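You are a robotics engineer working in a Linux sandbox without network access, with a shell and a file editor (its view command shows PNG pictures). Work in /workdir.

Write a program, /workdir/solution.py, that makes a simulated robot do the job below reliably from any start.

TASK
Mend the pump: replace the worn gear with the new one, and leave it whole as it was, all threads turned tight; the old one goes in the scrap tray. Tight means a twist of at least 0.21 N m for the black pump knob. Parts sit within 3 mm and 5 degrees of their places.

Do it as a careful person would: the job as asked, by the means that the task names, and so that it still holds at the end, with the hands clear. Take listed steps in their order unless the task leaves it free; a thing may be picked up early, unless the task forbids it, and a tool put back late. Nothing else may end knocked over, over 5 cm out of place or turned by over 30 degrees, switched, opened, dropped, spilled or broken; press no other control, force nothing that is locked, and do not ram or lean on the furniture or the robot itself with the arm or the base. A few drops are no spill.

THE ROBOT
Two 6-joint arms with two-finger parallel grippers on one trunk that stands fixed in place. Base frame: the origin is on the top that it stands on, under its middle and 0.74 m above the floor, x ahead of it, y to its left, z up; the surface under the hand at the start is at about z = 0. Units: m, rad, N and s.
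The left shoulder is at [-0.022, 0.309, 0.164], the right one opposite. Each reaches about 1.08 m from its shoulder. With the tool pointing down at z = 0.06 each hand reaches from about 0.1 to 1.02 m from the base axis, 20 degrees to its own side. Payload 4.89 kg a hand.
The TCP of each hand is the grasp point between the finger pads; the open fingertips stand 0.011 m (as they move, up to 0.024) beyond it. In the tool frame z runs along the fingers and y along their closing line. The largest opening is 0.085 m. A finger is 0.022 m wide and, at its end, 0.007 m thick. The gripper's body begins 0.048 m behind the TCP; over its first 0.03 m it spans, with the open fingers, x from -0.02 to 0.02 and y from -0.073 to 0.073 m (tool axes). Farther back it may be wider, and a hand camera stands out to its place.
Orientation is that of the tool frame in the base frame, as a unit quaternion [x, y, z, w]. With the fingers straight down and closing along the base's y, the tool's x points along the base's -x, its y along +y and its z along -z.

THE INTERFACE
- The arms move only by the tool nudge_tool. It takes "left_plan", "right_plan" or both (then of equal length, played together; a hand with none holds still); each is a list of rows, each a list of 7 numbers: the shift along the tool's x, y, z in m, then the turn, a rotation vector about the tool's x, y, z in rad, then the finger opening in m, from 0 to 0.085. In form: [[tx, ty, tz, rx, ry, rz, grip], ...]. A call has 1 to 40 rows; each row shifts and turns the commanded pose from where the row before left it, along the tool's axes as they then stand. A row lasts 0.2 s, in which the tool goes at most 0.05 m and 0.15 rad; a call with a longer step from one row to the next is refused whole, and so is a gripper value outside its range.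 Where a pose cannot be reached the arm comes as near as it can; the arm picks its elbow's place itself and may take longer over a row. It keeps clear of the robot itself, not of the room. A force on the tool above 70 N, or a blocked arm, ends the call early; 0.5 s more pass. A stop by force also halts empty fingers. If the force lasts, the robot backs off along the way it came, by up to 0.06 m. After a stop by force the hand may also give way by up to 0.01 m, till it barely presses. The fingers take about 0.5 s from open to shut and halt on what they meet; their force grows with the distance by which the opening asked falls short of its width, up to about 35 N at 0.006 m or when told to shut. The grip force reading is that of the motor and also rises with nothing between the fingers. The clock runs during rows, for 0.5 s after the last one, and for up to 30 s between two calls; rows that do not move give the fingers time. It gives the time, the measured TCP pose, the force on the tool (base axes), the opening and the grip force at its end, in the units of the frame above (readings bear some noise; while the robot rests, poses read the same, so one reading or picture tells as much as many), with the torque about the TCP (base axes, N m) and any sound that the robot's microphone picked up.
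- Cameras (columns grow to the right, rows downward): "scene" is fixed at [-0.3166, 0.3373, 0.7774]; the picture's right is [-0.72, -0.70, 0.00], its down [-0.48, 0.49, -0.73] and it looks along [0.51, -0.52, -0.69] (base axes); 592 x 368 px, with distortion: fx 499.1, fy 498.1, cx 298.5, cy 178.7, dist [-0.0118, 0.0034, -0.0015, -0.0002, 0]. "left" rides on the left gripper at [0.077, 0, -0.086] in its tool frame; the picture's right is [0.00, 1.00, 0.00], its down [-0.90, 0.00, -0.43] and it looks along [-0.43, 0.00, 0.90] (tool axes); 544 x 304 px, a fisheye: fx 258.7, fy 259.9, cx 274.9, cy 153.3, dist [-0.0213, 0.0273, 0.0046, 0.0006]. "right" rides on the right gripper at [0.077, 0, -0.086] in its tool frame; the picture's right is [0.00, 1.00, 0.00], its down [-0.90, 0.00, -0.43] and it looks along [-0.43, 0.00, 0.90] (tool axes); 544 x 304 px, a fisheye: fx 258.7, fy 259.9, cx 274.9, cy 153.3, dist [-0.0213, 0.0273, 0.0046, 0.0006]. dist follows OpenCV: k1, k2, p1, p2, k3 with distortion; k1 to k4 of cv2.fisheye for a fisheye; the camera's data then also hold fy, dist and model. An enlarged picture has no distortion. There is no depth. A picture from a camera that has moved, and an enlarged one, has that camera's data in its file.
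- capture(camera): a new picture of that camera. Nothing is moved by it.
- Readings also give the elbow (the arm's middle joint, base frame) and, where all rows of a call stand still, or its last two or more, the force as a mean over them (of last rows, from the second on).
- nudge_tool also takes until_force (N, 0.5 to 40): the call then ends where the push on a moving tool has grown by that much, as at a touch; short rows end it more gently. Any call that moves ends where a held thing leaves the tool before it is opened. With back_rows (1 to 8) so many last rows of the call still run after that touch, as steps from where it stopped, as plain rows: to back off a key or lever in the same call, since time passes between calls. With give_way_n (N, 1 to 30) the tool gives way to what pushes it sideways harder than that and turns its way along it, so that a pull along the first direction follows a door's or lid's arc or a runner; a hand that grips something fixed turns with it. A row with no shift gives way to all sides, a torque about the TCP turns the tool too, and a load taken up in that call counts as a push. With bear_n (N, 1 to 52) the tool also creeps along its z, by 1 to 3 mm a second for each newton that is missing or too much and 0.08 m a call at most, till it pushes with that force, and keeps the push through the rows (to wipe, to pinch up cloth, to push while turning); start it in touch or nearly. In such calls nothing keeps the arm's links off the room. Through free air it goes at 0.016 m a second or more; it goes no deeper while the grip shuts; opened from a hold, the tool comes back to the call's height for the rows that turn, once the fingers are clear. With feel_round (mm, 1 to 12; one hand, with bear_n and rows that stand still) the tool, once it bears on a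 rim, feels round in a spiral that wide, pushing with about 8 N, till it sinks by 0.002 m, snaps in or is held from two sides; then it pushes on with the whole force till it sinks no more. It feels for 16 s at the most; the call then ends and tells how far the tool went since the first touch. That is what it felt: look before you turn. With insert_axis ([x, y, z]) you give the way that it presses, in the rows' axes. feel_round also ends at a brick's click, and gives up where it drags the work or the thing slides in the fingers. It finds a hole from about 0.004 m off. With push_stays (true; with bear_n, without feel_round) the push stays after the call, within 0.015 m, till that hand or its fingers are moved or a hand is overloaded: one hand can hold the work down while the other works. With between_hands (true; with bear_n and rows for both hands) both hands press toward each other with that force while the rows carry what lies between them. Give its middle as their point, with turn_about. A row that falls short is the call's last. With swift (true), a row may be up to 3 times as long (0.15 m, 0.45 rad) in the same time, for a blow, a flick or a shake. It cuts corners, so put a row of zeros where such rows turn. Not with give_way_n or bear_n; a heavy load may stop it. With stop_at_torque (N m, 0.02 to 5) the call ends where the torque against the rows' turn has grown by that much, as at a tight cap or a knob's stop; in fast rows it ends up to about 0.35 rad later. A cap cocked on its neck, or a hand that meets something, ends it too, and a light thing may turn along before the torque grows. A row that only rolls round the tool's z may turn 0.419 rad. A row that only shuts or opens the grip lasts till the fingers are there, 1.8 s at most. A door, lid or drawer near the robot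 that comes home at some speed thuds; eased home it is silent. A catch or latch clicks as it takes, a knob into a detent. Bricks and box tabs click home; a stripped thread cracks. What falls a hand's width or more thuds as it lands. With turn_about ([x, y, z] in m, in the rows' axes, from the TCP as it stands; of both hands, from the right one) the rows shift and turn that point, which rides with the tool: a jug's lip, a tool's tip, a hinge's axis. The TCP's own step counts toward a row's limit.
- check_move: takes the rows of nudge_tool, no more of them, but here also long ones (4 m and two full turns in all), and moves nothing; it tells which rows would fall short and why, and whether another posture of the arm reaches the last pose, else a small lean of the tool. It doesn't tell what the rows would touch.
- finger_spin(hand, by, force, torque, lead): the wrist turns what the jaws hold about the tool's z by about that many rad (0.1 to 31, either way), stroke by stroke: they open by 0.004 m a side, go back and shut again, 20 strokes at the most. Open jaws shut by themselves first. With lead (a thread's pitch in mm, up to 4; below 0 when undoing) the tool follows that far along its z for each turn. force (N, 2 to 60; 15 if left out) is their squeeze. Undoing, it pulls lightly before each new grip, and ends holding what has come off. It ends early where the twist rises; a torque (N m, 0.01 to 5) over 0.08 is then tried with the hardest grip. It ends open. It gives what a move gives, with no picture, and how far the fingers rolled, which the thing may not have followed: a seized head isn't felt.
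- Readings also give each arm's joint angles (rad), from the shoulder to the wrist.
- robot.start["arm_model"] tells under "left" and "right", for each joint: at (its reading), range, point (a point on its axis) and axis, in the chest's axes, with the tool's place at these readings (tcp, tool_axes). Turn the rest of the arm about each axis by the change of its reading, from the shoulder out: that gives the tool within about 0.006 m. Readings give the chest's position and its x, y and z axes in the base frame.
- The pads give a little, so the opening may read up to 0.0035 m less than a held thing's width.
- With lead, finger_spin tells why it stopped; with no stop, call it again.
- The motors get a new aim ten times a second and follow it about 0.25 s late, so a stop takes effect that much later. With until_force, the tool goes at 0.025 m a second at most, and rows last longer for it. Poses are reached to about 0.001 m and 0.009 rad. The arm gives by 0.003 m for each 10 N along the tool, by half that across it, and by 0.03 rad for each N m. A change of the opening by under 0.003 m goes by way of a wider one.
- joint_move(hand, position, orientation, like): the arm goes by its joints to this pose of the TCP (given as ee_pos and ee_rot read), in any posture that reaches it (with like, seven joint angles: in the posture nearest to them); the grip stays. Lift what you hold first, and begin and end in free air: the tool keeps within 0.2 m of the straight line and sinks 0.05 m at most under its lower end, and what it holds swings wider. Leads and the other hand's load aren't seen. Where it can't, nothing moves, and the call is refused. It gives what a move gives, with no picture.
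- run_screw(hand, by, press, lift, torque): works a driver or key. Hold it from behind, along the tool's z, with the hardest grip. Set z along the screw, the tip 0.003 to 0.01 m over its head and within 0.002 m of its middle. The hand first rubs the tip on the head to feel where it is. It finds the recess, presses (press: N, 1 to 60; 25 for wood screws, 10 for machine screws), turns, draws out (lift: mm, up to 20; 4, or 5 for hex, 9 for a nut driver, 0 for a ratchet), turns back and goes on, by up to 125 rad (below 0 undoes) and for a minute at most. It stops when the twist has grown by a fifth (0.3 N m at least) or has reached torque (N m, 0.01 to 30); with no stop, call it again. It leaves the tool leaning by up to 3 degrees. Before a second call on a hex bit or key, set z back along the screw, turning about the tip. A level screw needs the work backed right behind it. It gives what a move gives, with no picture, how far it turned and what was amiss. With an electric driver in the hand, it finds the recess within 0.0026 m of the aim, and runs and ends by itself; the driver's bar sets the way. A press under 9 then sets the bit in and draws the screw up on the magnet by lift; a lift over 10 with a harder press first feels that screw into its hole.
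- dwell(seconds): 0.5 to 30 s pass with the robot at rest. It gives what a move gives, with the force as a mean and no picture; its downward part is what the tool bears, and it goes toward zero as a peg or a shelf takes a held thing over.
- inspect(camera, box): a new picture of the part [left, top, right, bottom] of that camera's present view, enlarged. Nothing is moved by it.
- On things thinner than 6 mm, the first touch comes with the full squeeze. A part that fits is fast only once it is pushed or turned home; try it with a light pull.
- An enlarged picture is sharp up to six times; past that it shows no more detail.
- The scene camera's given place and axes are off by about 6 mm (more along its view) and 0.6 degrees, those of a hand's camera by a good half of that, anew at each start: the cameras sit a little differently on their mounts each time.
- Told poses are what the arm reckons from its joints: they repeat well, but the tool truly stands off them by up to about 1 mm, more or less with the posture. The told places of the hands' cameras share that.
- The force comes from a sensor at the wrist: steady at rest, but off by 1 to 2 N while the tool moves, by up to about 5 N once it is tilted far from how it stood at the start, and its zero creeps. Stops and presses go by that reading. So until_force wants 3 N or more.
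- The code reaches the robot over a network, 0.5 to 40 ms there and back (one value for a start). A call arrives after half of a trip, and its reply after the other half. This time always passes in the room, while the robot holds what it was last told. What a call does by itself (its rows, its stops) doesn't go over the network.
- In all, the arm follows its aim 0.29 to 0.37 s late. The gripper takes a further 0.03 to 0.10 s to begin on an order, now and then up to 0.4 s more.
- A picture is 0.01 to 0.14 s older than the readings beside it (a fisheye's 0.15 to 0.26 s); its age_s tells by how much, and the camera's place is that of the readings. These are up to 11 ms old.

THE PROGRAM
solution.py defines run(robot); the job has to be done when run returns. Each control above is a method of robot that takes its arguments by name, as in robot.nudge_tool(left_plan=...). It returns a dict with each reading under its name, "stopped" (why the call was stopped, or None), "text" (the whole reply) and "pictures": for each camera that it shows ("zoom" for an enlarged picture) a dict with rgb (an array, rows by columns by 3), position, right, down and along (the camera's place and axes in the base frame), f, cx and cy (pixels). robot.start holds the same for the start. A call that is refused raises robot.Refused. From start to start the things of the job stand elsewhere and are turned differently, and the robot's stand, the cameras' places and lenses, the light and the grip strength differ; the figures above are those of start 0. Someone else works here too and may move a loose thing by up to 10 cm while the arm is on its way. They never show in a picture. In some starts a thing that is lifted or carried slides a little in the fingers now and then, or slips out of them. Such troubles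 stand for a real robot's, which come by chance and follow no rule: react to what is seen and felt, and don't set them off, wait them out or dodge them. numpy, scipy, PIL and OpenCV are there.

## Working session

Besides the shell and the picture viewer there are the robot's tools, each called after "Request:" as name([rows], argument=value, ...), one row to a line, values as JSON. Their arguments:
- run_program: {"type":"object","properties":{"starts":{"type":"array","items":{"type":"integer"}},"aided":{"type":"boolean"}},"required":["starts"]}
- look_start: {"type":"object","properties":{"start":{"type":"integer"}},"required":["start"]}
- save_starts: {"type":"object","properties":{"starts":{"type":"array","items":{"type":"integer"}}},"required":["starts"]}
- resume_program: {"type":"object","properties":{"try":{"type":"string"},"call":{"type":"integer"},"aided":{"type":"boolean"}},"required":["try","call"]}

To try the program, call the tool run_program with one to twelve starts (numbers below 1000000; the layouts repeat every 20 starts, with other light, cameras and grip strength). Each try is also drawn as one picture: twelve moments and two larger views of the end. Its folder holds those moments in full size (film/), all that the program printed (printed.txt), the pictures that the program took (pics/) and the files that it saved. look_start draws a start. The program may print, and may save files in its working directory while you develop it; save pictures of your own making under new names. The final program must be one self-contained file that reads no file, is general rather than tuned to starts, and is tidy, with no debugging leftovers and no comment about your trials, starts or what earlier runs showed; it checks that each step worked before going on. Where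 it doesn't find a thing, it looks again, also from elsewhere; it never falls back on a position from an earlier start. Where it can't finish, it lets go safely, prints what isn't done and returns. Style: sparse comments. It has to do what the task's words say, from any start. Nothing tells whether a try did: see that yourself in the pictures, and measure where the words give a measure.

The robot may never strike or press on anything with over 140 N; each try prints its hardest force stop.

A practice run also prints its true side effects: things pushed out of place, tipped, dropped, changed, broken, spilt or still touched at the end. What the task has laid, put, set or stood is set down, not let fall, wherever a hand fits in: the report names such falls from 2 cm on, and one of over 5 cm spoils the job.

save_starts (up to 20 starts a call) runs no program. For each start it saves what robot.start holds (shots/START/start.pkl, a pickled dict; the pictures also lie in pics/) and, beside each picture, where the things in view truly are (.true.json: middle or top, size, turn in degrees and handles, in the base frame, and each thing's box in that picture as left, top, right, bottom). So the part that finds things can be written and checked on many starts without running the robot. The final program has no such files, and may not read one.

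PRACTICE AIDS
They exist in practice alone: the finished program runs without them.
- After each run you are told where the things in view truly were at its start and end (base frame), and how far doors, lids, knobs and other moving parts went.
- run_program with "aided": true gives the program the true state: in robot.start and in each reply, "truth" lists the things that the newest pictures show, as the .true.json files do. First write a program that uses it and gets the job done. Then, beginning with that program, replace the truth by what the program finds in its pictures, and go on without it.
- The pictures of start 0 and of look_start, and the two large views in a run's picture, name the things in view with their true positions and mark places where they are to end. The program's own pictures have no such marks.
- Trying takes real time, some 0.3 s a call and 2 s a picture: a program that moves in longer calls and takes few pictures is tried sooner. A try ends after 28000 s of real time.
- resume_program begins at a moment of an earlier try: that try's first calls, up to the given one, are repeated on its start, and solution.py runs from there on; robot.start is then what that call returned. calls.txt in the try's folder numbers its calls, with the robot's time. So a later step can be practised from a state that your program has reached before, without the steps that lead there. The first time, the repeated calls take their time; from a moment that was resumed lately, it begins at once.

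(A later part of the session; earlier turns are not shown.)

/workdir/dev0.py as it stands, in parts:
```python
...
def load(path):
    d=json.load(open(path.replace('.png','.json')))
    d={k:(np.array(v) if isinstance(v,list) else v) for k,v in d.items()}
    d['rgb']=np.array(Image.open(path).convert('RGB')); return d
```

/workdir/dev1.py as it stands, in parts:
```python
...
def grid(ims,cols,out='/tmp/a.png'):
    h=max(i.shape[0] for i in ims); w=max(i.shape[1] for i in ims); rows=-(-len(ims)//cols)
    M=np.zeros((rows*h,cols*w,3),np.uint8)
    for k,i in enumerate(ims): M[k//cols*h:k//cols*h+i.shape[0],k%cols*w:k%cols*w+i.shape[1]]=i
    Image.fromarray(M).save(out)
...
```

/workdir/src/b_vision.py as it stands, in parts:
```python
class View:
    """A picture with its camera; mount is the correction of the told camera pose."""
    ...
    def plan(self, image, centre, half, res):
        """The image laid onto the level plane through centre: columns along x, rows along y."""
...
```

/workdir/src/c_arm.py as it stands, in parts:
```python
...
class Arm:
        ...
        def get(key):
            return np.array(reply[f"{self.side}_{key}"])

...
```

```bash
cd /workdir && cat src/c_arm.py dbg.py dev0.py dev1.py mont.py; cat e5.py
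```

```text
FLIP = np.array([-1.0, 1.0, -1.0])


class Arm:
    """One arm. Its poses are those of the hand frame: z up the fingers, x away from the camera."""

    def __init__(self, robot, side):
        self.robot, self.side = robot, side
        self.sign = 1 if side == "right" else -1
        model = robot.start["arm_model"][side]
        self.base = np.array(model["point"][0])
        self.roll_limit = model["range"][6][1] - 0.12
        self.mount = np.zeros(6)
        self.opening = 0.085
        self.read(robot.start)
        self.aim = self.pose.copy()

    def read(self, reply):
        def get(key):
            return np.array(reply[f"{self.side}_{key}"])

        self.reply = reply
        self.pose = frame(get("ee_pos"))
        self.pose[:3, :3] = Rot.from_quat(get("ee_rot")).as_matrix() * FLIP
        self.gap, self.joints = float(get("finger_gap")), get("joint angles")
        self.force = get("mean force" if f"{self.side}_mean force" in reply else "contact_force")
        self.twist = get("torque")[2]
        self.stopped = reply["stopped"]

    def unwound(self, T):
        """T's yaw, counted the way the wrist now stands."""
        now = self.sign * (self.joints[0] - self.joints[6])
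        return now + wrap(yaw_of(T) - now)

    def yaw_range(self, T):
        d = apply(T, 0.242 * UP) - self.base
        middle = np.arctan2(d[1], d[0]) - self.sign * np.arcsin(min(1, 0.133 / np.hypot(d[0], d[1])))
        return middle - self.roll_limit, middle + self.roll_limit

    def yaw_for(self, T, before):
        low, high = self.yaw_range(T)
        options = yaw_of(T) + 2 * PI * np.arange(-1, 2)
        return min(options, key=lambda a: abs(a - before) + 100 * max(low - a, a - high, 0))

    def row(self, step):
        return [*map(float, step[:3] * FLIP), *map(float, step[3:6] * FLIP), self.opening]

    def still(self, count=1):
        return [self.row(np.zeros(6))] * count

    def rows(self, path, stride=0.04, turn=0.14):
        A, a, rows = self.aim, self.unwound(self.aim), []
        for B in path:
            b = self.yaw_for(B, a)
            lean_a, lean_b = (Rot.from_matrix((frame(0, -y) @ T)[:3, :3]).as_rotvec() for T, y in ((A, a), (B, b)))
            n = int(max(1, np.ceil(np.linalg.norm(pos(B) - pos(A)) / stride),
                        np.ceil((abs(b - a) + np.linalg.norm(lean_b - lean_a)) / turn)))
            last = A
            for t in np.arange(1, n + 1) / n:
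                T = moved(frame(pos(A) + t * (pos(B) - pos(A)), a + t * (b - a)),
                          np.r_[0, 0, 0, lean_a + t * (lean_b - lean_a)])
                D = inv(last) @ T
                rows.append(self.row(np.r_[pos(D), Rot.from_matrix(D[:3, :3]).as_rotvec()]))
                last = T
            A, a = B, b
        return rows

    def roll(self, angle, rise=0.0, rate=0.4):
        n = int(np.ceil(abs(angle) / rate))
        return [self.row(np.array([0, 0, rise, 0, 0, angle]) / n)] * n

    def play(self, rows, **options):
        """Run the rows and keep track of the commanded pose; True if nothing stopped them."""
        for i in range(0, len(rows), 40):
            self.read(self.robot.nudge_tool(**{self.side + "_plan": rows[i:i + 40]}, **options))
            for row in rows[i:i + 40]:
                self.aim = moved(self.aim, np.array(row[:6]) * np.tile(FLIP, 2))
            if self.stopped or "bear_n" in options:
                self.resync()
            if self.stopped:
                return False
        return True

    def resync(self):
        """Take the measured pose for the commanded one wherever they have clearly parted."""
        D = inv(self.aim) @ self.pose
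        d = np.r_[pos(D), Rot.from_matrix(D[:3, :3]).as_rotvec()]
        self.aim = moved(self.aim, d * (np.abs(d) > [0.001, 0.001, 0.0005, 0.02, 0.02, 0.02]))

    def go(self, *path, stride=0.04, settle=2):
        """Move through free air, and learn from the rest pose where the commanded one lies."""
        done = self.play(self.rows(path, stride) + self.still(settle))
        D = inv(self.aim) @ self.pose
        d = np.r_[pos(D), Rot.from_matrix(D[:3, :3]).as_rotvec()]
        slack = np.array([0.0006] * 3 + [0.007] * 3)
        self.aim = moved(self.aim, d - 0.7 * np.clip(d, -slack, slack))
        return done and np.linalg.norm(pos(self.pose) - pos(path[-1])) < 0.006

    def can(self, path):
        try:
            reply = self.robot.check_move(**{self.side + "_plan": self.rows(path, 4.0, 1.6)})
        except self.robot.Refused:
            return False
        return "short" not in reply["text"]

        self.opening = float(opening)
        self.play(self.still())

    def lower(self, depth, force=5.0):
        """Feel straight down; True on a touch."""
        rows = self.rows([shifted(self.aim, -depth * UP)], 0.004)
        return not self.play(rows, until_force=force)

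    def capture(self):
        return View(self.robot.capture(camera=self.side)["pictures"][self.side], self.mount)

    def zoom(self, centre, radius):
        """Enlarged picture of a ball, or None if its middle is out of view."""
        v = apply(inv(self.pose), centre) * FLIP - [0.077, 0, -0.086]
        x, y, z = v[1], v @ [-0.902, 0, -0.431], v @ [-0.431, 0, 0.902]
        r = np.hypot(x, y) + 1e-9
        size = np.array(self.lens["rgb"].shape[1::-1])
        middle = self.lens["f"] * np.arctan2(r, z) / r * np.array([x, y]) + [self.lens["cx"], self.lens["cy"]]
        if (middle < 0).any() or (middle > size).any():
            return None
        half = max(self.lens["f"] * radius / np.linalg.norm(v), 30)
        box = np.r_[np.maximum(middle - half, 0), np.minimum(middle + half, size)]
        return View(self.robot.inspect(camera=self.side, box=[int(b) for b in box])["pictures"]["zoom"], self.mount)


import time, pickle
T0=time.time()
np.set_printoptions(suppress=True,linewidth=200,precision=4)
def show(h,tag=''):
    r=h.reply
    std={'stopped','text','time','truth','pictures','chest position','chest axes','arm_model'}
    extra={k:v for k,v in r.items() if k not in std and not k.startswith(('left_','right_','stopped')) and 'allow a turn' not in k}
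    print(tag,'t%.0f'%r['time'],'p',(pos(h.pose)*1000).round(1),'aim',((pos(h.aim)-pos(h.pose))*1000).round(1),'yaw %.1f'%np.degrees(h.unwound(h.pose)),'gap',h.gap,'f',h.force.round(1),'tw',h.twist,(r['stopped'] or '')[:150].replace('the force on the tool changed by as much as was asked','TOUCH').replace('the commanded pose now lies on the row','')[:110],extra or '')
def truth(h,name):
    return [(t['centre'],t['yaw'],t['tilt']) for t in h.reply.get('truth',[]) if t['name']==name and 'centre' in t]
import json, numpy as np, cv2
from PIL import Image
np.set_printoptions(suppress=True,linewidth=200,precision=4)
def load(path):
    d=json.load(open(path.replace('.png','.json')))
    d={k:(np.array(v) if isinstance(v,list) else v) for k,v in d.items()}
    d['rgb']=np.array(Image.open(path).convert('RGB')); return d
from dev0 import *
exec(open('/workdir/src/a_head.py').read()+open('/workdir/src/b_vision.py').read())
def draw(view,shape,pose,visible=None,scale=1,im=None):
    im=cv2.resize(view.rgb,None,fx=scale,fy=scale,interpolation=cv2.INTER_CUBIC) if im is None else im
    e=Edges(view,shape.look(view.rgb),shape,pose,0.0004,visible)
    for p,q,w in zip(view.project(apply(pose,e.X)),e.uv,e.weight):
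        cv2.circle(im,tuple(int(v) for v in np.round(((p+.5)*scale-.5))),1,(255,0,0) if w>0.25 else (255,255,0),-1)
    return im
def grid(ims,cols,out='/tmp/a.png'):
    h=max(i.shape[0] for i in ims); w=max(i.shape[1] for i in ims); rows=-(-len(ims)//cols)
    M=np.zeros((rows*h,cols*w,3),np.uint8)
    for k,i in enumerate(ims): M[k//cols*h:k//cols*h+i.shape[0],k%cols*w:k%cols*w+i.shape[1]]=i
    Image.fromarray(M).save(out)
FL=np.diag([-1.,1,-1,1])
_c=np.eye(4); _a=np.radians(25.5); _c[:3,:3]=np.c_[[0,1,0],[-np.cos(_a),0,-np.sin(_a)],[-np.sin(_a),0,np.cos(_a)]]; _c[:3,3]=[0.077,0,-0.086]
def hand_of(v): return v.told@inv(_c)@FL
def fmt(T): return '%s rot %s'%((pos(T)*1000).round(2),np.degrees(Rot.from_matrix(T[:3,:3]).as_euler('ZYX'))[::-1].round(2))
import sys
from PIL import Image, ImageDraw
def mont(files, out, cols=3, scale=1.0, label=True):
    ims=[Image.open(f).convert('RGB') for f in files]
    ims=[im.resize((int(im.width*scale),int(im.height*scale)),Image.LANCZOS) for im in ims]
    w=max(i.width for i in ims); h=max(i.height for i in ims)
    rows=(len(ims)+cols-1)//cols
    M=Image.new('RGB',(w*cols,h*rows))
    for i,im in enumerate(ims):
        if label: ImageDraw.Draw(im).text((3,3),files[i].split('runs/')[-1].replace('/pics',''),fill=(255,255,0))
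        M.paste(im,((i%cols)*w,(i//cols)*h))
    M.save(out)
if __name__=='__main__':
    mont(sys.argv[4:],sys.argv[1],int(sys.argv[2]),float(sys.argv[3]))
def grasp(p,yaw,lean): return moved(moved(frame(np.array(p)+[0,0,0.026+0.006*lean],yaw),[0,0,0,0,lean,0]),[0,0,0.016,0,0,0])
def run(robot):
    tr={t['name']:t for t in robot.start['truth']}
    C=np.array(tr['white pump cover']['centre'])*[1,1,0]; G=np.array(tr['new gear']['centre'])*[1,1,0]
    t=tr['scrap tray']; Tr=np.array(t.get('top',t.get('centre')))*[1,1,0]+[0,0,0.004]
    print('wall',time.time(),C,G,Tr)
    arms=[Arm(robot,s) for s in('right','left')]
    for a in arms:
        a.lens=robot.start['pictures'][a.side]
        a.go(shifted(a.aim,(0.42-a.aim[2,3])*UP),settle=0)
    for a in arms:
        ok=a.go(moved(frame([0.33,-a.sign*0.24,0.42]),[0,0,0,0,0.445,0])); a.capture()
        if not ok: show(a,'SURVEY')
    for a in arms:
        if not a.go(frame([0.33,-a.sign*0.30,0.60]),settle=0): show(a,'PARK')
    for a in arms:
        s=a.sign; out=[]
        for yaw,off,z in [(0,(0.03,0),0.27),(0,(0.05,0.04*s),0.145),(s*PI/2,(0,0),0.15),(s*PI,(0.02,-0.04*s),0.145)]:
            T=moved(frame(C+[0,0,z],yaw),[*off,0,0,0,0]); ok=a.can([T]); out.append(int(ok))
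            if ok:
                if not a.go(T): show(a,'VIEW')
                a.zoom(C+[0,0,0.085],0.075)
        a.go(frame(C+[0,0,0.15],0),settle=0)
        print(a.side,'views',out)
        for k in(-1,1):
            K=C+[0,k*0.051,0.099]; lo,hi=a.yaw_range(frame(K))
            print('  knob',k,a.can([frame(K+[0,0,0.05],lo),frame(K,lo),frame(K,(lo+hi)/2),frame(K,hi)]),end='')
        print('  cover',[a.can([frame(C+[0,0,0.15],y),frame(C+[0,0,0.07],y)]) for y in(PI/2,-PI/2)])
        for name,p in(('gear',G),('tray',Tr)):
            rad=np.arctan2(p[1]-a.base[1],p[0]-a.base[0]); line=''
            for lean,dy in[(0,0),(0,1.57),(0,-1.57),(0.3,0),(0.5,0),(0.5,0.7),(0.5,-0.7),(0.7,0)]:
                T=grasp(p,rad+dy,lean); line+=' %.1f/%.1f:%d'%(lean,dy,a.can([shifted(T,0.1*UP),T]))
            print('  ',name,line)
        if a.side=='right' and abs(C[0]-0.23)+abs(C[1]+0.02)<0.01 and abs(G[1]+0.227)<0.005:
            K=np.array([0.23,-0.0714,0.099]); a.opening=0.042; a.go(frame(K+[0,0,0.04],0)); a.go(frame(K,0)); a.set_grip(0)
            for d,n in[(0.04,10),(0.2,4),(-0.2,4),(-0.04,12),(-0.08,12)]:
                line=''
                for i in range(n):
                    a.play(a.roll(d)+a.still(1)); line+=' %.3f:%.2f'%(a.unwound(a.pose),a.twist)
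                    if a.stopped or 'sound' in a.reply['text'] or 'heard' in a.reply['text']: show(a,'!')
                print(line); a.capture(); print(truth(a,'black pump knob'))
            show(a); a.set_grip(0.042); a.go(frame(K+[0,0,0.06],0))
        a.go(frame([0.33,-s*0.2,0.42]),frame([0.33,-s*0.30,0.60]),settle=0)
    print('wall',time.time())
```

```bash
cd /workdir && for s in 0 1 3 5 7 12 13 14 15 16; do ls runs/009_start$s/pics/*.png | head -2 | tr '\n' ' '; done; echo; python mont.py /tmp/a.png 4 0.9 $(for s in 0 1 3 5 7 12 13 14 15 16; do ls runs/009_start$s/pics/*_right.png runs/009_start$s/pics/*_left.png | grep -v 000_; done)
```

```text
runs/009_start0/pics/000_left.png runs/009_start0/pics/000_right.png runs/009_start1/pics/000_left.png runs/009_start1/pics/000_right.png runs/009_start3/pics/000_left.png runs/009_start3/pics/000_right.png runs/009_start5/pics/000_left.png runs/009_start5/pics/000_right.png runs/009_start7/pics/000_left.png runs/009_start7/pics/000_right.png runs/009_start12/pics/000_left.png runs/009_start12/pics/000_right.png runs/009_start13/pics/000_left.png runs/009_start13/pics/000_right.png runs/009_start14/pics/000_left.png runs/009_start14/pics/000_right.png runs/009_start15/pics/000_left.png runs/009_start15/pics/000_right.png runs/009_start16/pics/000_left.png runs/009_start16/pics/000_right.png 
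```

View /tmp/a.png

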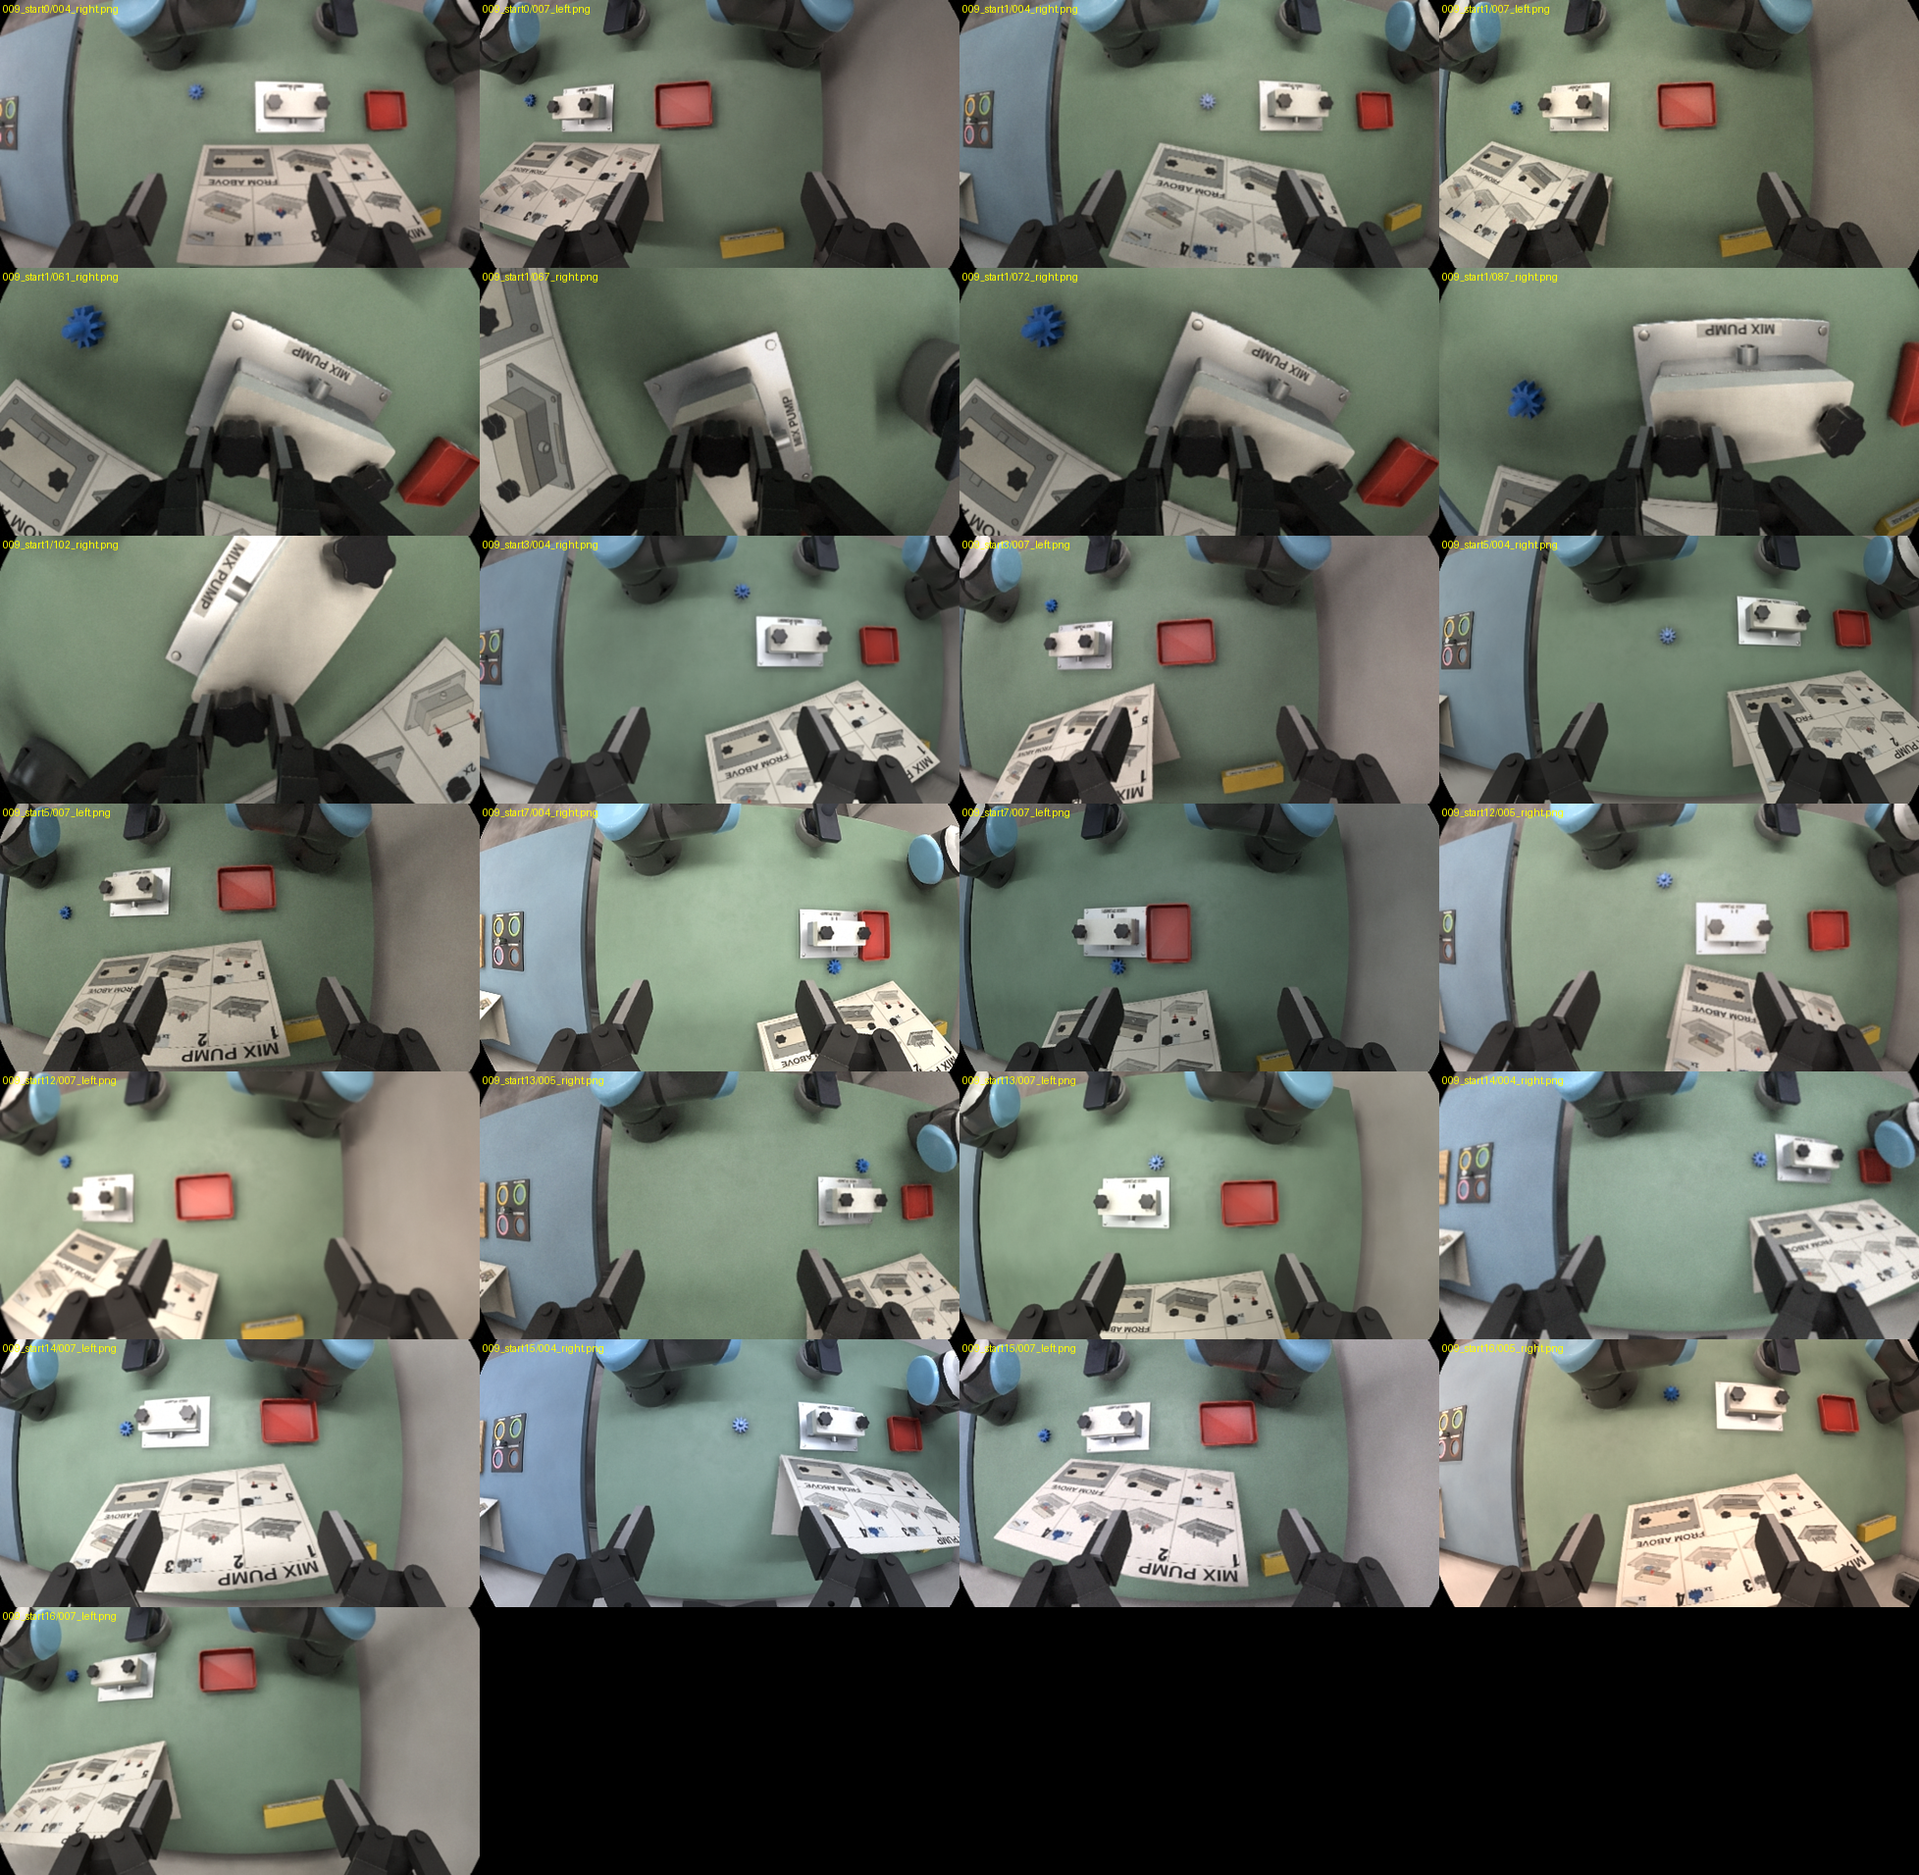

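```bash
cd /workdir && cat t_list.py; python - <<'E'
import json,glob,pickle
for s in range(20):
    T={}
    for f in glob.glob(f'shots/{s}/**/*.true.json',recursive=True):
        d=json.load(open(f))
        d=d if isinstance(d,list) else d.get('things',d)
        for t in d:
            T.setdefault(t['name'],t)
    out=''
    for n,t in T.items():
        p=t.get('centre',t.get('top'))
        if n in('black pump knob',): continue
        out+=' | %s %s y%s'%(n[:12],[round(x,3) for x in p[:2]],t.get('yaw'))
    print(s,out)
E
cat runs/009_start7/printed.txt; cat runs/009_start14/printed.txt
```

```text
import json,pickle,glob
import numpy as np
from PIL import Image
for s in range(20):
    d=pickle.load(open(f'shots/{s}/start.pkl','rb'))
    th={}
    for c in ['scene','left','right']:
        for t in json.load(open(f'shots/{s}/pics/000_{c}.true.json'))['things']:
            key=(t['name'],tuple(t.get('centre',t.get('top'))))
            th.setdefault(key,[t,[]])
            if 'box' in t: th[key][1].append(c)
    print('---',s,d['left_ee_pos'],d['right_ee_pos'],d['pictures']['scene']['position'],d['chest position'])
    for k,(t,c) in th.items():
        print('   ',k,t['size'],t['yaw'],c)
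for c in ['scene','left','right']:
    ims=[Image.open(f'shots/{s}/pics/000_{c}.png') for s in range(20)]
    w,h=ims[0].size
    for part in range(2):
        M=Image.new('RGB',(w*3,h*4))
        for i,im in enumerate(ims[part*10:part*10+10]): M.paste(im,((i%3)*w,(i//3)*h))
        M.save(f'/tmp/m_{c}{part}.png')
0  | new gear [0.193, -0.345] y46.0 | white pump c [0.23, -0.12] y-90.0 | scrap tray [0.23, 0.15] y-87.0 | leaflet [0.416, -0.117] y-90.0
1  | new gear [0.224, -0.227] y-68.0 | white pump c [0.23, -0.02] y-90.0 | scrap tray [0.23, 0.25] y-87.0 | leaflet [0.455, -0.152] y-101.0 | grease carto [0.56, 0.41] y-82.0
2  | new gear [0.231, -0.189] y-20.0 | white pump c [0.23, -0.02] y-90.0 | scrap tray [0.23, 0.25] y-87.0 | leaflet [0.494, 0.088] y-102.0 | grease carto [0.56, 0.41] y-82.0
3  | new gear [0.109, -0.188] y152.0 | white pump c [0.23, -0.07] y-90.0 | scrap tray [0.23, 0.2] y-87.0 | leaflet [0.481, -0.047] y-72.0 | grease carto [0.56, 0.36] y-82.0
4  | new gear [0.239, -0.313] y118.0 | white pump c [0.28, -0.12] y-90.0 | scrap tray [0.28, 0.15] y-87.0 | leaflet [0.573, -0.081] y-79.0
5  | new gear [0.222, -0.271] y-138.0 | white pump c [0.18, -0.02] y-90.0 | scrap tray [0.18, 0.25] y-87.0 | leaflet [0.421, 0.088] y-83.0 | grease carto [0.51, 0.41] y-82.0
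6  | new gear [0.258, -0.205] y-94.0 | white pump c [0.18, -0.02] y-90.0 | scrap tray [0.18, 0.25] y-87.0 | leaflet [0.486, -0.032] y-84.0 | grease carto [0.51, 0.41] y-82.0
7  | new gear [0.362, 0.041] y-108.0 | white pump c [0.28, 0.03] y-90.0 | scrap tray [0.283, 0.167] y1.0 | leaflet [0.55, 0.067] y-78.0 | grease carto [0.61, 0.46] y-82.0
8  | new gear [0.387, -0.343] y130.0 | white pump c [0.28, -0.12] y-90.0 | scrap tray [0.28, 0.15] y-87.0 | leaflet [0.559, -0.074] y-94.0 | grease carto [0.61, 0.31] y-82.0
9  | new gear [0.392, 0.102] y52.0 | white pump c [0.28, 0.03] y-90.0 | scrap tray [0.28, 0.3] y-87.0 | leaflet [0.586, 0.032] y-93.0 | grease carto [0.61, 0.46] y-82.0
10  | new gear [0.434, -0.07] y-110.0 | white pump c [0.28, -0.07] y-90.0 | scrap tray [0.28, 0.2] y-87.0 | leaflet [0.594, -0.189] y-85.0 | grease carto [0.61, 0.36] y-82.0
11  | new gear [0.353, -0.125] y100.0 | white pump c [0.23, -0.02] y-90.0 | scrap tray [0.23, 0.25] y-87.0 | leaflet [0.533, -0.008] y-97.0 | grease carto [0.56, 0.41] y-82.0
12  | new gear [0.169, -0.278] y-114.0 | white pump c [0.28, -0.12] y-90.0 | scrap tray [0.28, 0.15] y-87.0 | leaflet [0.505, -0.048] y-104.0
13  | new gear [0.186, 0.133] y172.0 | white pump c [0.28, 0.08] y-90.0 | scrap tray [0.28, 0.35] y-87.0 | grease carto [0.61, 0.51] y-82.0 | leaflet [0.564, 0.191] y-83.0
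14  | new gear [0.19, -0.051] y46.0 | white pump c [0.18, 0.08] y-90.0 | scrap tray [0.18, 0.35] y-87.0 | grease carto [0.51, 0.51] y-82.0
15  | new gear [0.186, -0.201] y-5.0 | white pump c [0.18, 0.03] y-90.0 | scrap tray [0.18, 0.3] y-87.0 | grease carto [0.51, 0.46] y-82.0 | leaflet [0.369, 0.094] y-95.0
16  | new gear [0.105, -0.262] y-103.0 | white pump c [0.13, -0.07] y-90.0 | scrap tray [0.13, 0.2] y-87.0 | leaflet [0.427, -0.139] y-80.0
17  | new gear [0.134, -0.151] y104.0 | white pump c [0.23, -0.07] y-90.0 | scrap tray [0.23, 0.2] y-87.0 | leaflet [0.491, -0.082] y-90.0 | grease carto [0.56, 0.36] y-82.0
18  | new gear [0.285, -0.284] y-171.0 | white pump c [0.23, -0.12] y-90.0 | scrap tray [0.23, 0.15] y-87.0 | leaflet [0.504, -0.109] y-89.0 | grease carto [0.56, 0.31] y-82.0
19  | new gear [0.251, -0.108] y75.0 | white pump c [0.23, 0.08] y-90.0 | scrap tray [0.23, 0.35] y-87.0 | leaflet [0.432, 0.024] y-89.0 | grease carto [0.56, 0.51] y-82.0
wall 1798020240.0998158 [0.28 0.03 0.  ] [0.362 0.041 0.   ] [0.283 0.167 0.004]
right views [1, 1, 1, 1]
  knob -1 True  knob 1 True  cover [True, True]
   gear  0.0/0.0:1 0.0/1.6:1 0.0/-1.6:1 0.3/0.0:1 0.5/0.0:1 0.5/0.7:1 0.5/-0.7:1 0.7/0.0:1
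   tray  0.0/0.0:1 0.0/1.6:1 0.0/-1.6:1 0.3/0.0:1 0.5/0.0:1 0.5/0.7:1 0.5/-0.7:1 0.7/0.0:1
left views [1, 1, 1, 1]
  knob -1 True  knob 1 True  cover [True, True]
   gear  0.0/0.0:1 0.0/1.6:1 0.0/-1.6:1 0.3/0.0:1 0.5/0.0:1 0.5/0.7:1 0.5/-0.7:1 0.7/0.0:1
   tray  0.0/0.0:1 0.0/1.6:1 0.0/-1.6:1 0.3/0.0:1 0.5/0.0:1 0.5/0.7:1 0.5/-0.7:1 0.7/0.0:1
wall 1798020354.2368147
wall 1798020373.0220103 [0.18 0.08 0.  ] [ 0.19  -0.051  0.   ] [0.18  0.35  0.004]
right views [1, 1, 1, 1]
  knob -1 True  knob 1 True  cover [True, True]
   gear  0.0/0.0:1 0.0/1.6:1 0.0/-1.6:1 0.3/0.0:1 0.5/0.0:1 0.5/0.7:1 0.5/-0.7:1 0.7/0.0:1
   tray  0.0/0.0:0 0.0/1.6:0 0.0/-1.6:0 0.3/0.0:0 0.5/0.0:0 0.5/0.7:0 0.5/-0.7:0 0.7/0.0:0
left views [1, 1, 1, 1]
  knob -1 True  knob 1 True  cover [True, True]
   gear  0.0/0.0:1 0.0/1.6:1 0.0/-1.6:1 0.3/0.0:1 0.5/0.0:1 0.5/0.7:1 0.5/-0.7:1 0.7/0.0:1
   tray  0.0/0.0:0 0.0/1.6:0 0.0/-1.6:0 0.3/0.0:0 0.5/0.0:1 0.5/0.7:0 0.5/-0.7:1 0.7/0.0:1
wall 1798020493.2459579
```

```bash
cd /workdir && cat t2.py t3.py; cat e4.py; cat runs/009_start1/printed.txt
```

```text
from dev1 import *
import time
P='runs/007_start1/pics/%03d_zoom.png'
K=[frame([0.23,-0.071,0.070],PI/2),frame([0.23,0.031,0.070],PI/2)]
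for ids in ([17,24,30,37],[17,24,30],[17,37]):
    vs=[View(load(P%i)) for i in ids]
    t=time.time(); m,K2,s=calibrate(vs,KNOB,K); print(time.time()-t,m*1000,[(pos(k)*1000,np.degrees(yaw_of(k))) for k in K2],np.round(s,2))
    if len(ids)==4: m4,K4,v4=m,K2,vs
np.save('/tmp/m1.npy',m4)
ims=[draw(v,KNOB,K4[1],im=draw(v,KNOB,K4[0])) for v in v4[:2]]
for i,k in [(15,0),(16,1),(22,0),(23,1),(28,0),(29,1),(35,0),(36,1)]:
    v=View(load(P%i),m4); sc,T=match(v,KNOB,pos(K4[k]),0.005); s,T=refine(v,KNOB,T); print(i,sc,s,pos(T)*1000,np.degrees(yaw_of(T)))
    if i in(15,35): ims.append(draw(v,KNOB,T))
for i,sh,p in [(8,NEW_GEAR,[0.224,-0.227,0]),(10,NEW_GEAR,[0.224,-0.227,0])]+[(i,WORN_GEAR,[0.23,-0.036,0.03]) for i in (143,144,148,149,151,152)]:
    v=View(load(P%i),m4); sc,T=match(v,sh,np.array(p),0.008); s,T=refine(v,sh,T); s2,T2=refine(v,sh,T,FLAT+[0,0,.004,0,0,0]); print(i,sc,s,pos(T)*1000,np.degrees(yaw_of(T)),s2,pos(T2)*1000)
    if i in(8,10,144,148,151): ims.append(draw(v,sh,T))
grid(ims,3)
from dev1 import *
P='runs/008_start1/pics/%03d_zoom.png'
m=np.array([0.4,0.97,1.09,-1.28,-1.5,-0.74])/1000
ims=[]
def vis(H,gap):
    def f(X):
        x=apply(inv(H),X); return (x[:,0]<-0.013)|(np.abs(x[:,1])<gap/2-0.002)
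    return f
for sh,i0,near,ig,ids,gap in [(KNOB,228,[.3204,-.0507,0],232,[232,234,237],0.032),(NEW_GEAR,162,[.224,-.228,0],166,[166,168,171],0.0125),(WORN_GEAR,141,[.23,-.037,.03],145,[145,151],0.0125),(COVER,None,None,None,[132,134],0.056)]:
    if i0:
        v=View(load(P%i0),m); s,T=refine(v,sh,match(v,sh,np.array(near),0.006)[1]); H=inv(hand_of(View(load(P%ig))))@T
    else: H=frame([0,0,-0.024])
    print(sh.name,fmt(H))
    for i in ids:
        v=View(load(P%i),m); Hd=hand_of(v)
        for fr in ([.003,.001,.003,.01,.05,.03],[.003,.001,.003,.001,.001,.03]):
            s,T=refine(v,sh,Hd@H,np.array(fr),(0.004,0.002,0.0007,0.0004),vis(Hd,gap),axes=Hd@frame([0,0,-0.012])); print('  ',i,round(s,2),fmt(inv(Hd)@T))
        if i in(232,234,237,168,132,134): ims.append(draw(v,sh,T,vis(Hd,gap)))
grid(ims,3)
def run(robot):
    h=Arm(robot,'right'); h.opening=0.0
    h.lens=dict(rgb=np.zeros((304,544,3)),f=258.7,cx=274.9,cy=153.3); h.mount=np.array([0.4,0.97,1.09,-1.28,-1.5,-0.74])/1000
    def held(sh,rad=0.028):
        h.zoom(pos(h.pose)+[0,0,-sh.grip_z+0.012],rad)
    def put(xy,z,yaw,op):
        h.go(frame([*xy,0.14],yaw),frame([*xy,z+0.01],yaw)); h.lower(0.02,4); show(h,'put'); h.set_grip(op); h.go(frame([*xy,0.14],yaw))
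    def pick(sh,near,op,turn=None,yaw0=0.0):
        h.opening=op
        h.go(frame([near[0],near[1],0.14],yaw0),frame(np.array(near)+0.06*heading(yaw0)+[0,0,0.085],yaw0))
        v=h.zoom(np.array(near)+[0,0,0.015],sh.radius*1.3); sc,T=match(v,sh,np.array(near),0.008); s,T=refine(v,sh,T); print(sh.name,sc,s,pos(T)*1000,np.degrees(yaw_of(T)))
        y=yaw0 if turn is None else yaw0+wrap(yaw_of(T)+turn-yaw0,sh.period)
        G=frame(pos(T)+[0,0,sh.grip_z],y); h.go(shifted(G,0.04*UP)); h.go(G,stride=0.02); H=inv(h.pose)@T; h.set_grip(0); show(h,'grip'); held(sh,sh.radius*1.4)
        return T,H
    def trials(H,goal,over,offs,rad):
        for off in offs:
            Tg=moved(goal,[off[0]/1000,off[1]/1000,0,0,0,np.radians(off[2])])@inv(H); Tg=frame(pos(Tg),yaw_of(Tg))
            h.go(shifted(Tg,(over+0.012)*UP),stride=0.02); h.go(shifted(Tg,(over+0.003)*UP))
            print('off',off,'hover err',((pos(h.pose)-pos(Tg))*1000).round(1))
            h.lower(over+0.008,6); d=(pos(h.pose)-pos(Tg))*1000; print('  left',d.round(1),h.force)
            if d[2]>2:
                h.play(h.still(3),bear_n=10,feel_round=4); show(h,'  feel'); print('  left',((pos(h.pose)-pos(Tg))*1000).round(1))
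            if off is not offs[-1]:
                h.go(shifted(h.aim,(over+0.006)*UP),stride=0.008)
    show(h,'start')
    h.go(frame([0.23,-0.02,0.14],PI/2)); held(COVER,0.075)
    h.go(frame([0.34,0.14,0.14],PI/2)); held(COVER,0.075)
    put((0.34,0.14),0.024,PI/2,0.072)
    W,H=pick(WORN_GEAR,[0.23,-0.037,0.03],0.026,yaw0=PI/2)
    for i in range(3): h.go(shifted(h.aim,0.008*UP),stride=0.004); show(h,'lift')
    h.go(frame([0.23,-0.037,0.14],PI/2)); held(WORN_GEAR)
    put((0.23,0.24),0.046,PI/2,0.026); print(truth(h,'worn gear'))
    h.go(frame([0.23+0.06,-0.02,0.11],0)); h.zoom(np.array([0.23,-0.02,0.045]),0.042); print(truth(h,'steel drive gear'))
    h.go(frame([0.23,-0.02,0.11],0)); h.zoom(np.array([0.23,-0.02,0.045]),0.042)
    G,H=pick(NEW_GEAR,[0.224,-0.227,0.0],0.026,yaw0=PI/2)
    h.go(shifted(h.aim,0.1*UP)); held(NEW_GEAR)
    goal=frame(pos(W),yaw_of(G)+wrap(yaw_of(W)-yaw_of(G),NEW_GEAR.period))
    h.go(shifted(goal@inv(H),0.05*UP)); held(NEW_GEAR,0.04)
    trials(H,goal,0.016,[(0,0,0),(1.2,0,0),(0,2.5,0),(0,0,8),(0,0,0)],0.04)
    h.set_grip(0.026); h.go(frame([0.23,-0.037,0.14],PI/2),frame([0.23+0.06,-0.02,0.11],0)); h.zoom(np.array([0.23,-0.02,0.045]),0.042); print(truth(h,'new gear'),truth(h,'steel drive gear'))
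    Cv,H=pick(COVER,[0.34,0.14,0.0],0.072,turn=0,yaw0=PI/2)
    h.go(shifted(h.aim,0.11*UP)); held(COVER,0.075)
    goal=frame([0.23,-0.0205,0.046],yaw_of(Cv)+wrap(PI/2-yaw_of(Cv),PI))
    h.go(shifted(goal@inv(H),0.06*UP)); held(COVER,0.075)
    trials(H,goal,0.036,[(0,0,0),(1.2,0,0),(0,2.5,0),(0,0,0)],0.07)
    h.set_grip(0.072); h.go(frame([0.23,-0.02,0.14],PI/2)); h.capture(); print(truth(h,'white pump cover'))
    K,H=pick(KNOB,[0.32,-0.05,0.0],0.042,turn=0,yaw0=0)
    h.go(shifted(h.aim,0.11*UP)); held(KNOB)
    goal=frame([0.23,-0.0714,0.076],yaw_of(K))
    h.go(shifted(goal@inv(H),0.03*UP)); held(KNOB,0.04)
    trials(H,goal,0.007,[(0,0,0),(1.5,0,0),(0,3,0),(0,0,0)],0.04)
    print(truth(h,'black pump knob'))
wall 1798020239.2216413 [ 0.23 -0.02  0.  ] [ 0.224 -0.227  0.   ] [0.23  0.25  0.004]
right views [1, 1, 1, 1]
  knob -1 True  knob 1 True  cover [True, True]
   gear  0.0/0.0:1 0.0/1.6:1 0.0/-1.6:1 0.3/0.0:1 0.5/0.0:1 0.5/0.7:1 0.5/-0.7:1 0.7/0.0:1
   tray  0.0/0.0:1 0.0/1.6:1 0.0/-1.6:0 0.3/0.0:1 0.5/0.0:1 0.5/0.7:0 0.5/-0.7:1 0.7/0.0:1
 0.034:-0.08 0.082:0.01 0.116:-0.04 0.158:-0.03 0.200:-0.03 0.235:0.00 0.279:-0.03 0.315:-0.04 0.362:-0.03 0.401:-0.02
[([0.23, 0.031, 0.082], -90.0, 0), ([0.23, -0.071, 0.082], -67.0, 0)]
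 0.601:-0.03 0.804:-0.01 0.999:0.00 1.198:-0.01
[([0.23, 0.031, 0.082], -90.0, 0), ([0.23, -0.071, 0.082], -21.0, 0)]
 1.002:0.01 0.803:-0.01 0.599:0.01 0.403:0.01
[([0.23, 0.031, 0.082], -90.0, 0), ([0.23, -0.071, 0.082], -67.0, 0)]
 0.364:0.02 0.325:0.02 0.281:0.02 0.243:0.03 0.206:0.01 0.158:0.00 0.124:0.04 0.086:0.05 0.040:0.05 0.008:0.04 -0.036:0.06 -0.076:0.14
[([0.23, 0.031, 0.082], -90.0, 0), ([0.23, -0.071, 0.082], -94.0, 0)]
 -0.152:0.19 -0.235:0.21 -0.313:0.19 -0.387:0.37 -0.468:0.25 -0.555:0.26 -0.628:0.23 -0.709:0.38 -0.781:0.50 -0.860:0.50 -0.940:0.62 -1.015:0.74
[([0.23, 0.031, 0.082], -90.0, 0), ([0.23, -0.071, 0.081], -131.0, 0)]
 t72 p [229.6 -70.9  99.3] aim [ 0.3 -0.6 -0.4] yaw -58.2 gap 0.0307 f [ 2.4  2.9 -0.1] tw 0.74  
left views [1, 1, 1, 1]
  knob -1 True  knob 1 True  cover [True, True]
   gear  0.0/0.0:1 0.0/1.6:0 0.0/-1.6:1 0.3/0.0:1 0.5/0.0:1 0.5/0.7:1 0.5/-0.7:0 0.7/0.0:1
   tray  0.0/0.0:1 0.0/1.6:1 0.0/-1.6:1 0.3/0.0:1 0.5/0.0:1 0.5/0.7:1 0.5/-0.7:1 0.7/0.0:1
wall 1798020510.9214501
```

```bash
cd /workdir && cat > t4.py <<'E'
from dev1 import *
import glob
S=[0,1,3,5,7,12,13,14,15,16]
def survey_views(s):
    return [View(load(sorted(f for f in glob.glob(f'runs/009_start{s}/pics/*_{c}.png') if '000_' not in f)[0])) for c in('right','left')]
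def truth(s):
    T={}
    for f in glob.glob(f'shots/{s%20}/pics/*.true.json'):
        for t in json.load(open(f))['things']: T.setdefault(t['name'],np.array(t.get('centre',t.get('top'))))
    return T
if __name__=='__main__':
    ims=[]
    for s in S:
        row=[]
        for v in survey_views(s):
            c=np.log(cv2.GaussianBlur(v.rgb.astype(np.float32),(0,0),0.8)+8)
            f,ok=v.plan(c,np.array([0.3,0,0]),0.6,0.004)
            green=f[...,1]-0.5*(f[...,0]+f[...,2]); m=ok&(green>np.percentile(green[ok],55)); t=np.median(f[m],0)
            d=f-t; u=d[...,0]-d[...,1]; w=d[...,2]-d[...,1]; l=d.mean(-1)
            im=np.clip(np.stack([128+u*300,128+l*80,128+w*300],-1),0,255).astype(np.uint8)*ok[...,None]
            g=np.clip(128+(u+w)*300,0,255).astype(np.uint8)*ok
            ims.append(im[:,60:260]);ims.append(cv2.cvtColor(g,cv2.COLOR_GRAY2RGB)[:,60:260]); print(s,np.exp(t).round()-8,round(t[1]-(t[0]+t[2])/2,2))
    grid(ims,8)
E
python t4.py
```

```text
0 [109. 121. 104.] 0.12
0 [105. 116.  99.] 0.12
1 [104. 117.  97.] 0.15
1 [117. 130. 103.] 0.15
3 [106. 125. 109.] 0.14
3 [114. 129. 112.] 0.12
5 [ 95. 113.  95.] 0.16
5 [108. 124. 102.] 0.15
7 [137. 159. 134.] 0.15
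7 [ 85. 104.  91.] 0.16
12 [116. 129. 109.] 0.13
12 [156. 169. 140.] 0.12
13 [121. 141. 119.] 0.15
13 [130. 152. 126.] 0.16
14 [132. 155. 139.] 0.13
14 [146. 166. 149.] 0.12
15 [118. 145. 138.] 0.12
15 [126. 145. 137.] 0.1
16 [134. 140. 112.] 0.13
16 [127. 146. 125.] 0.14
```

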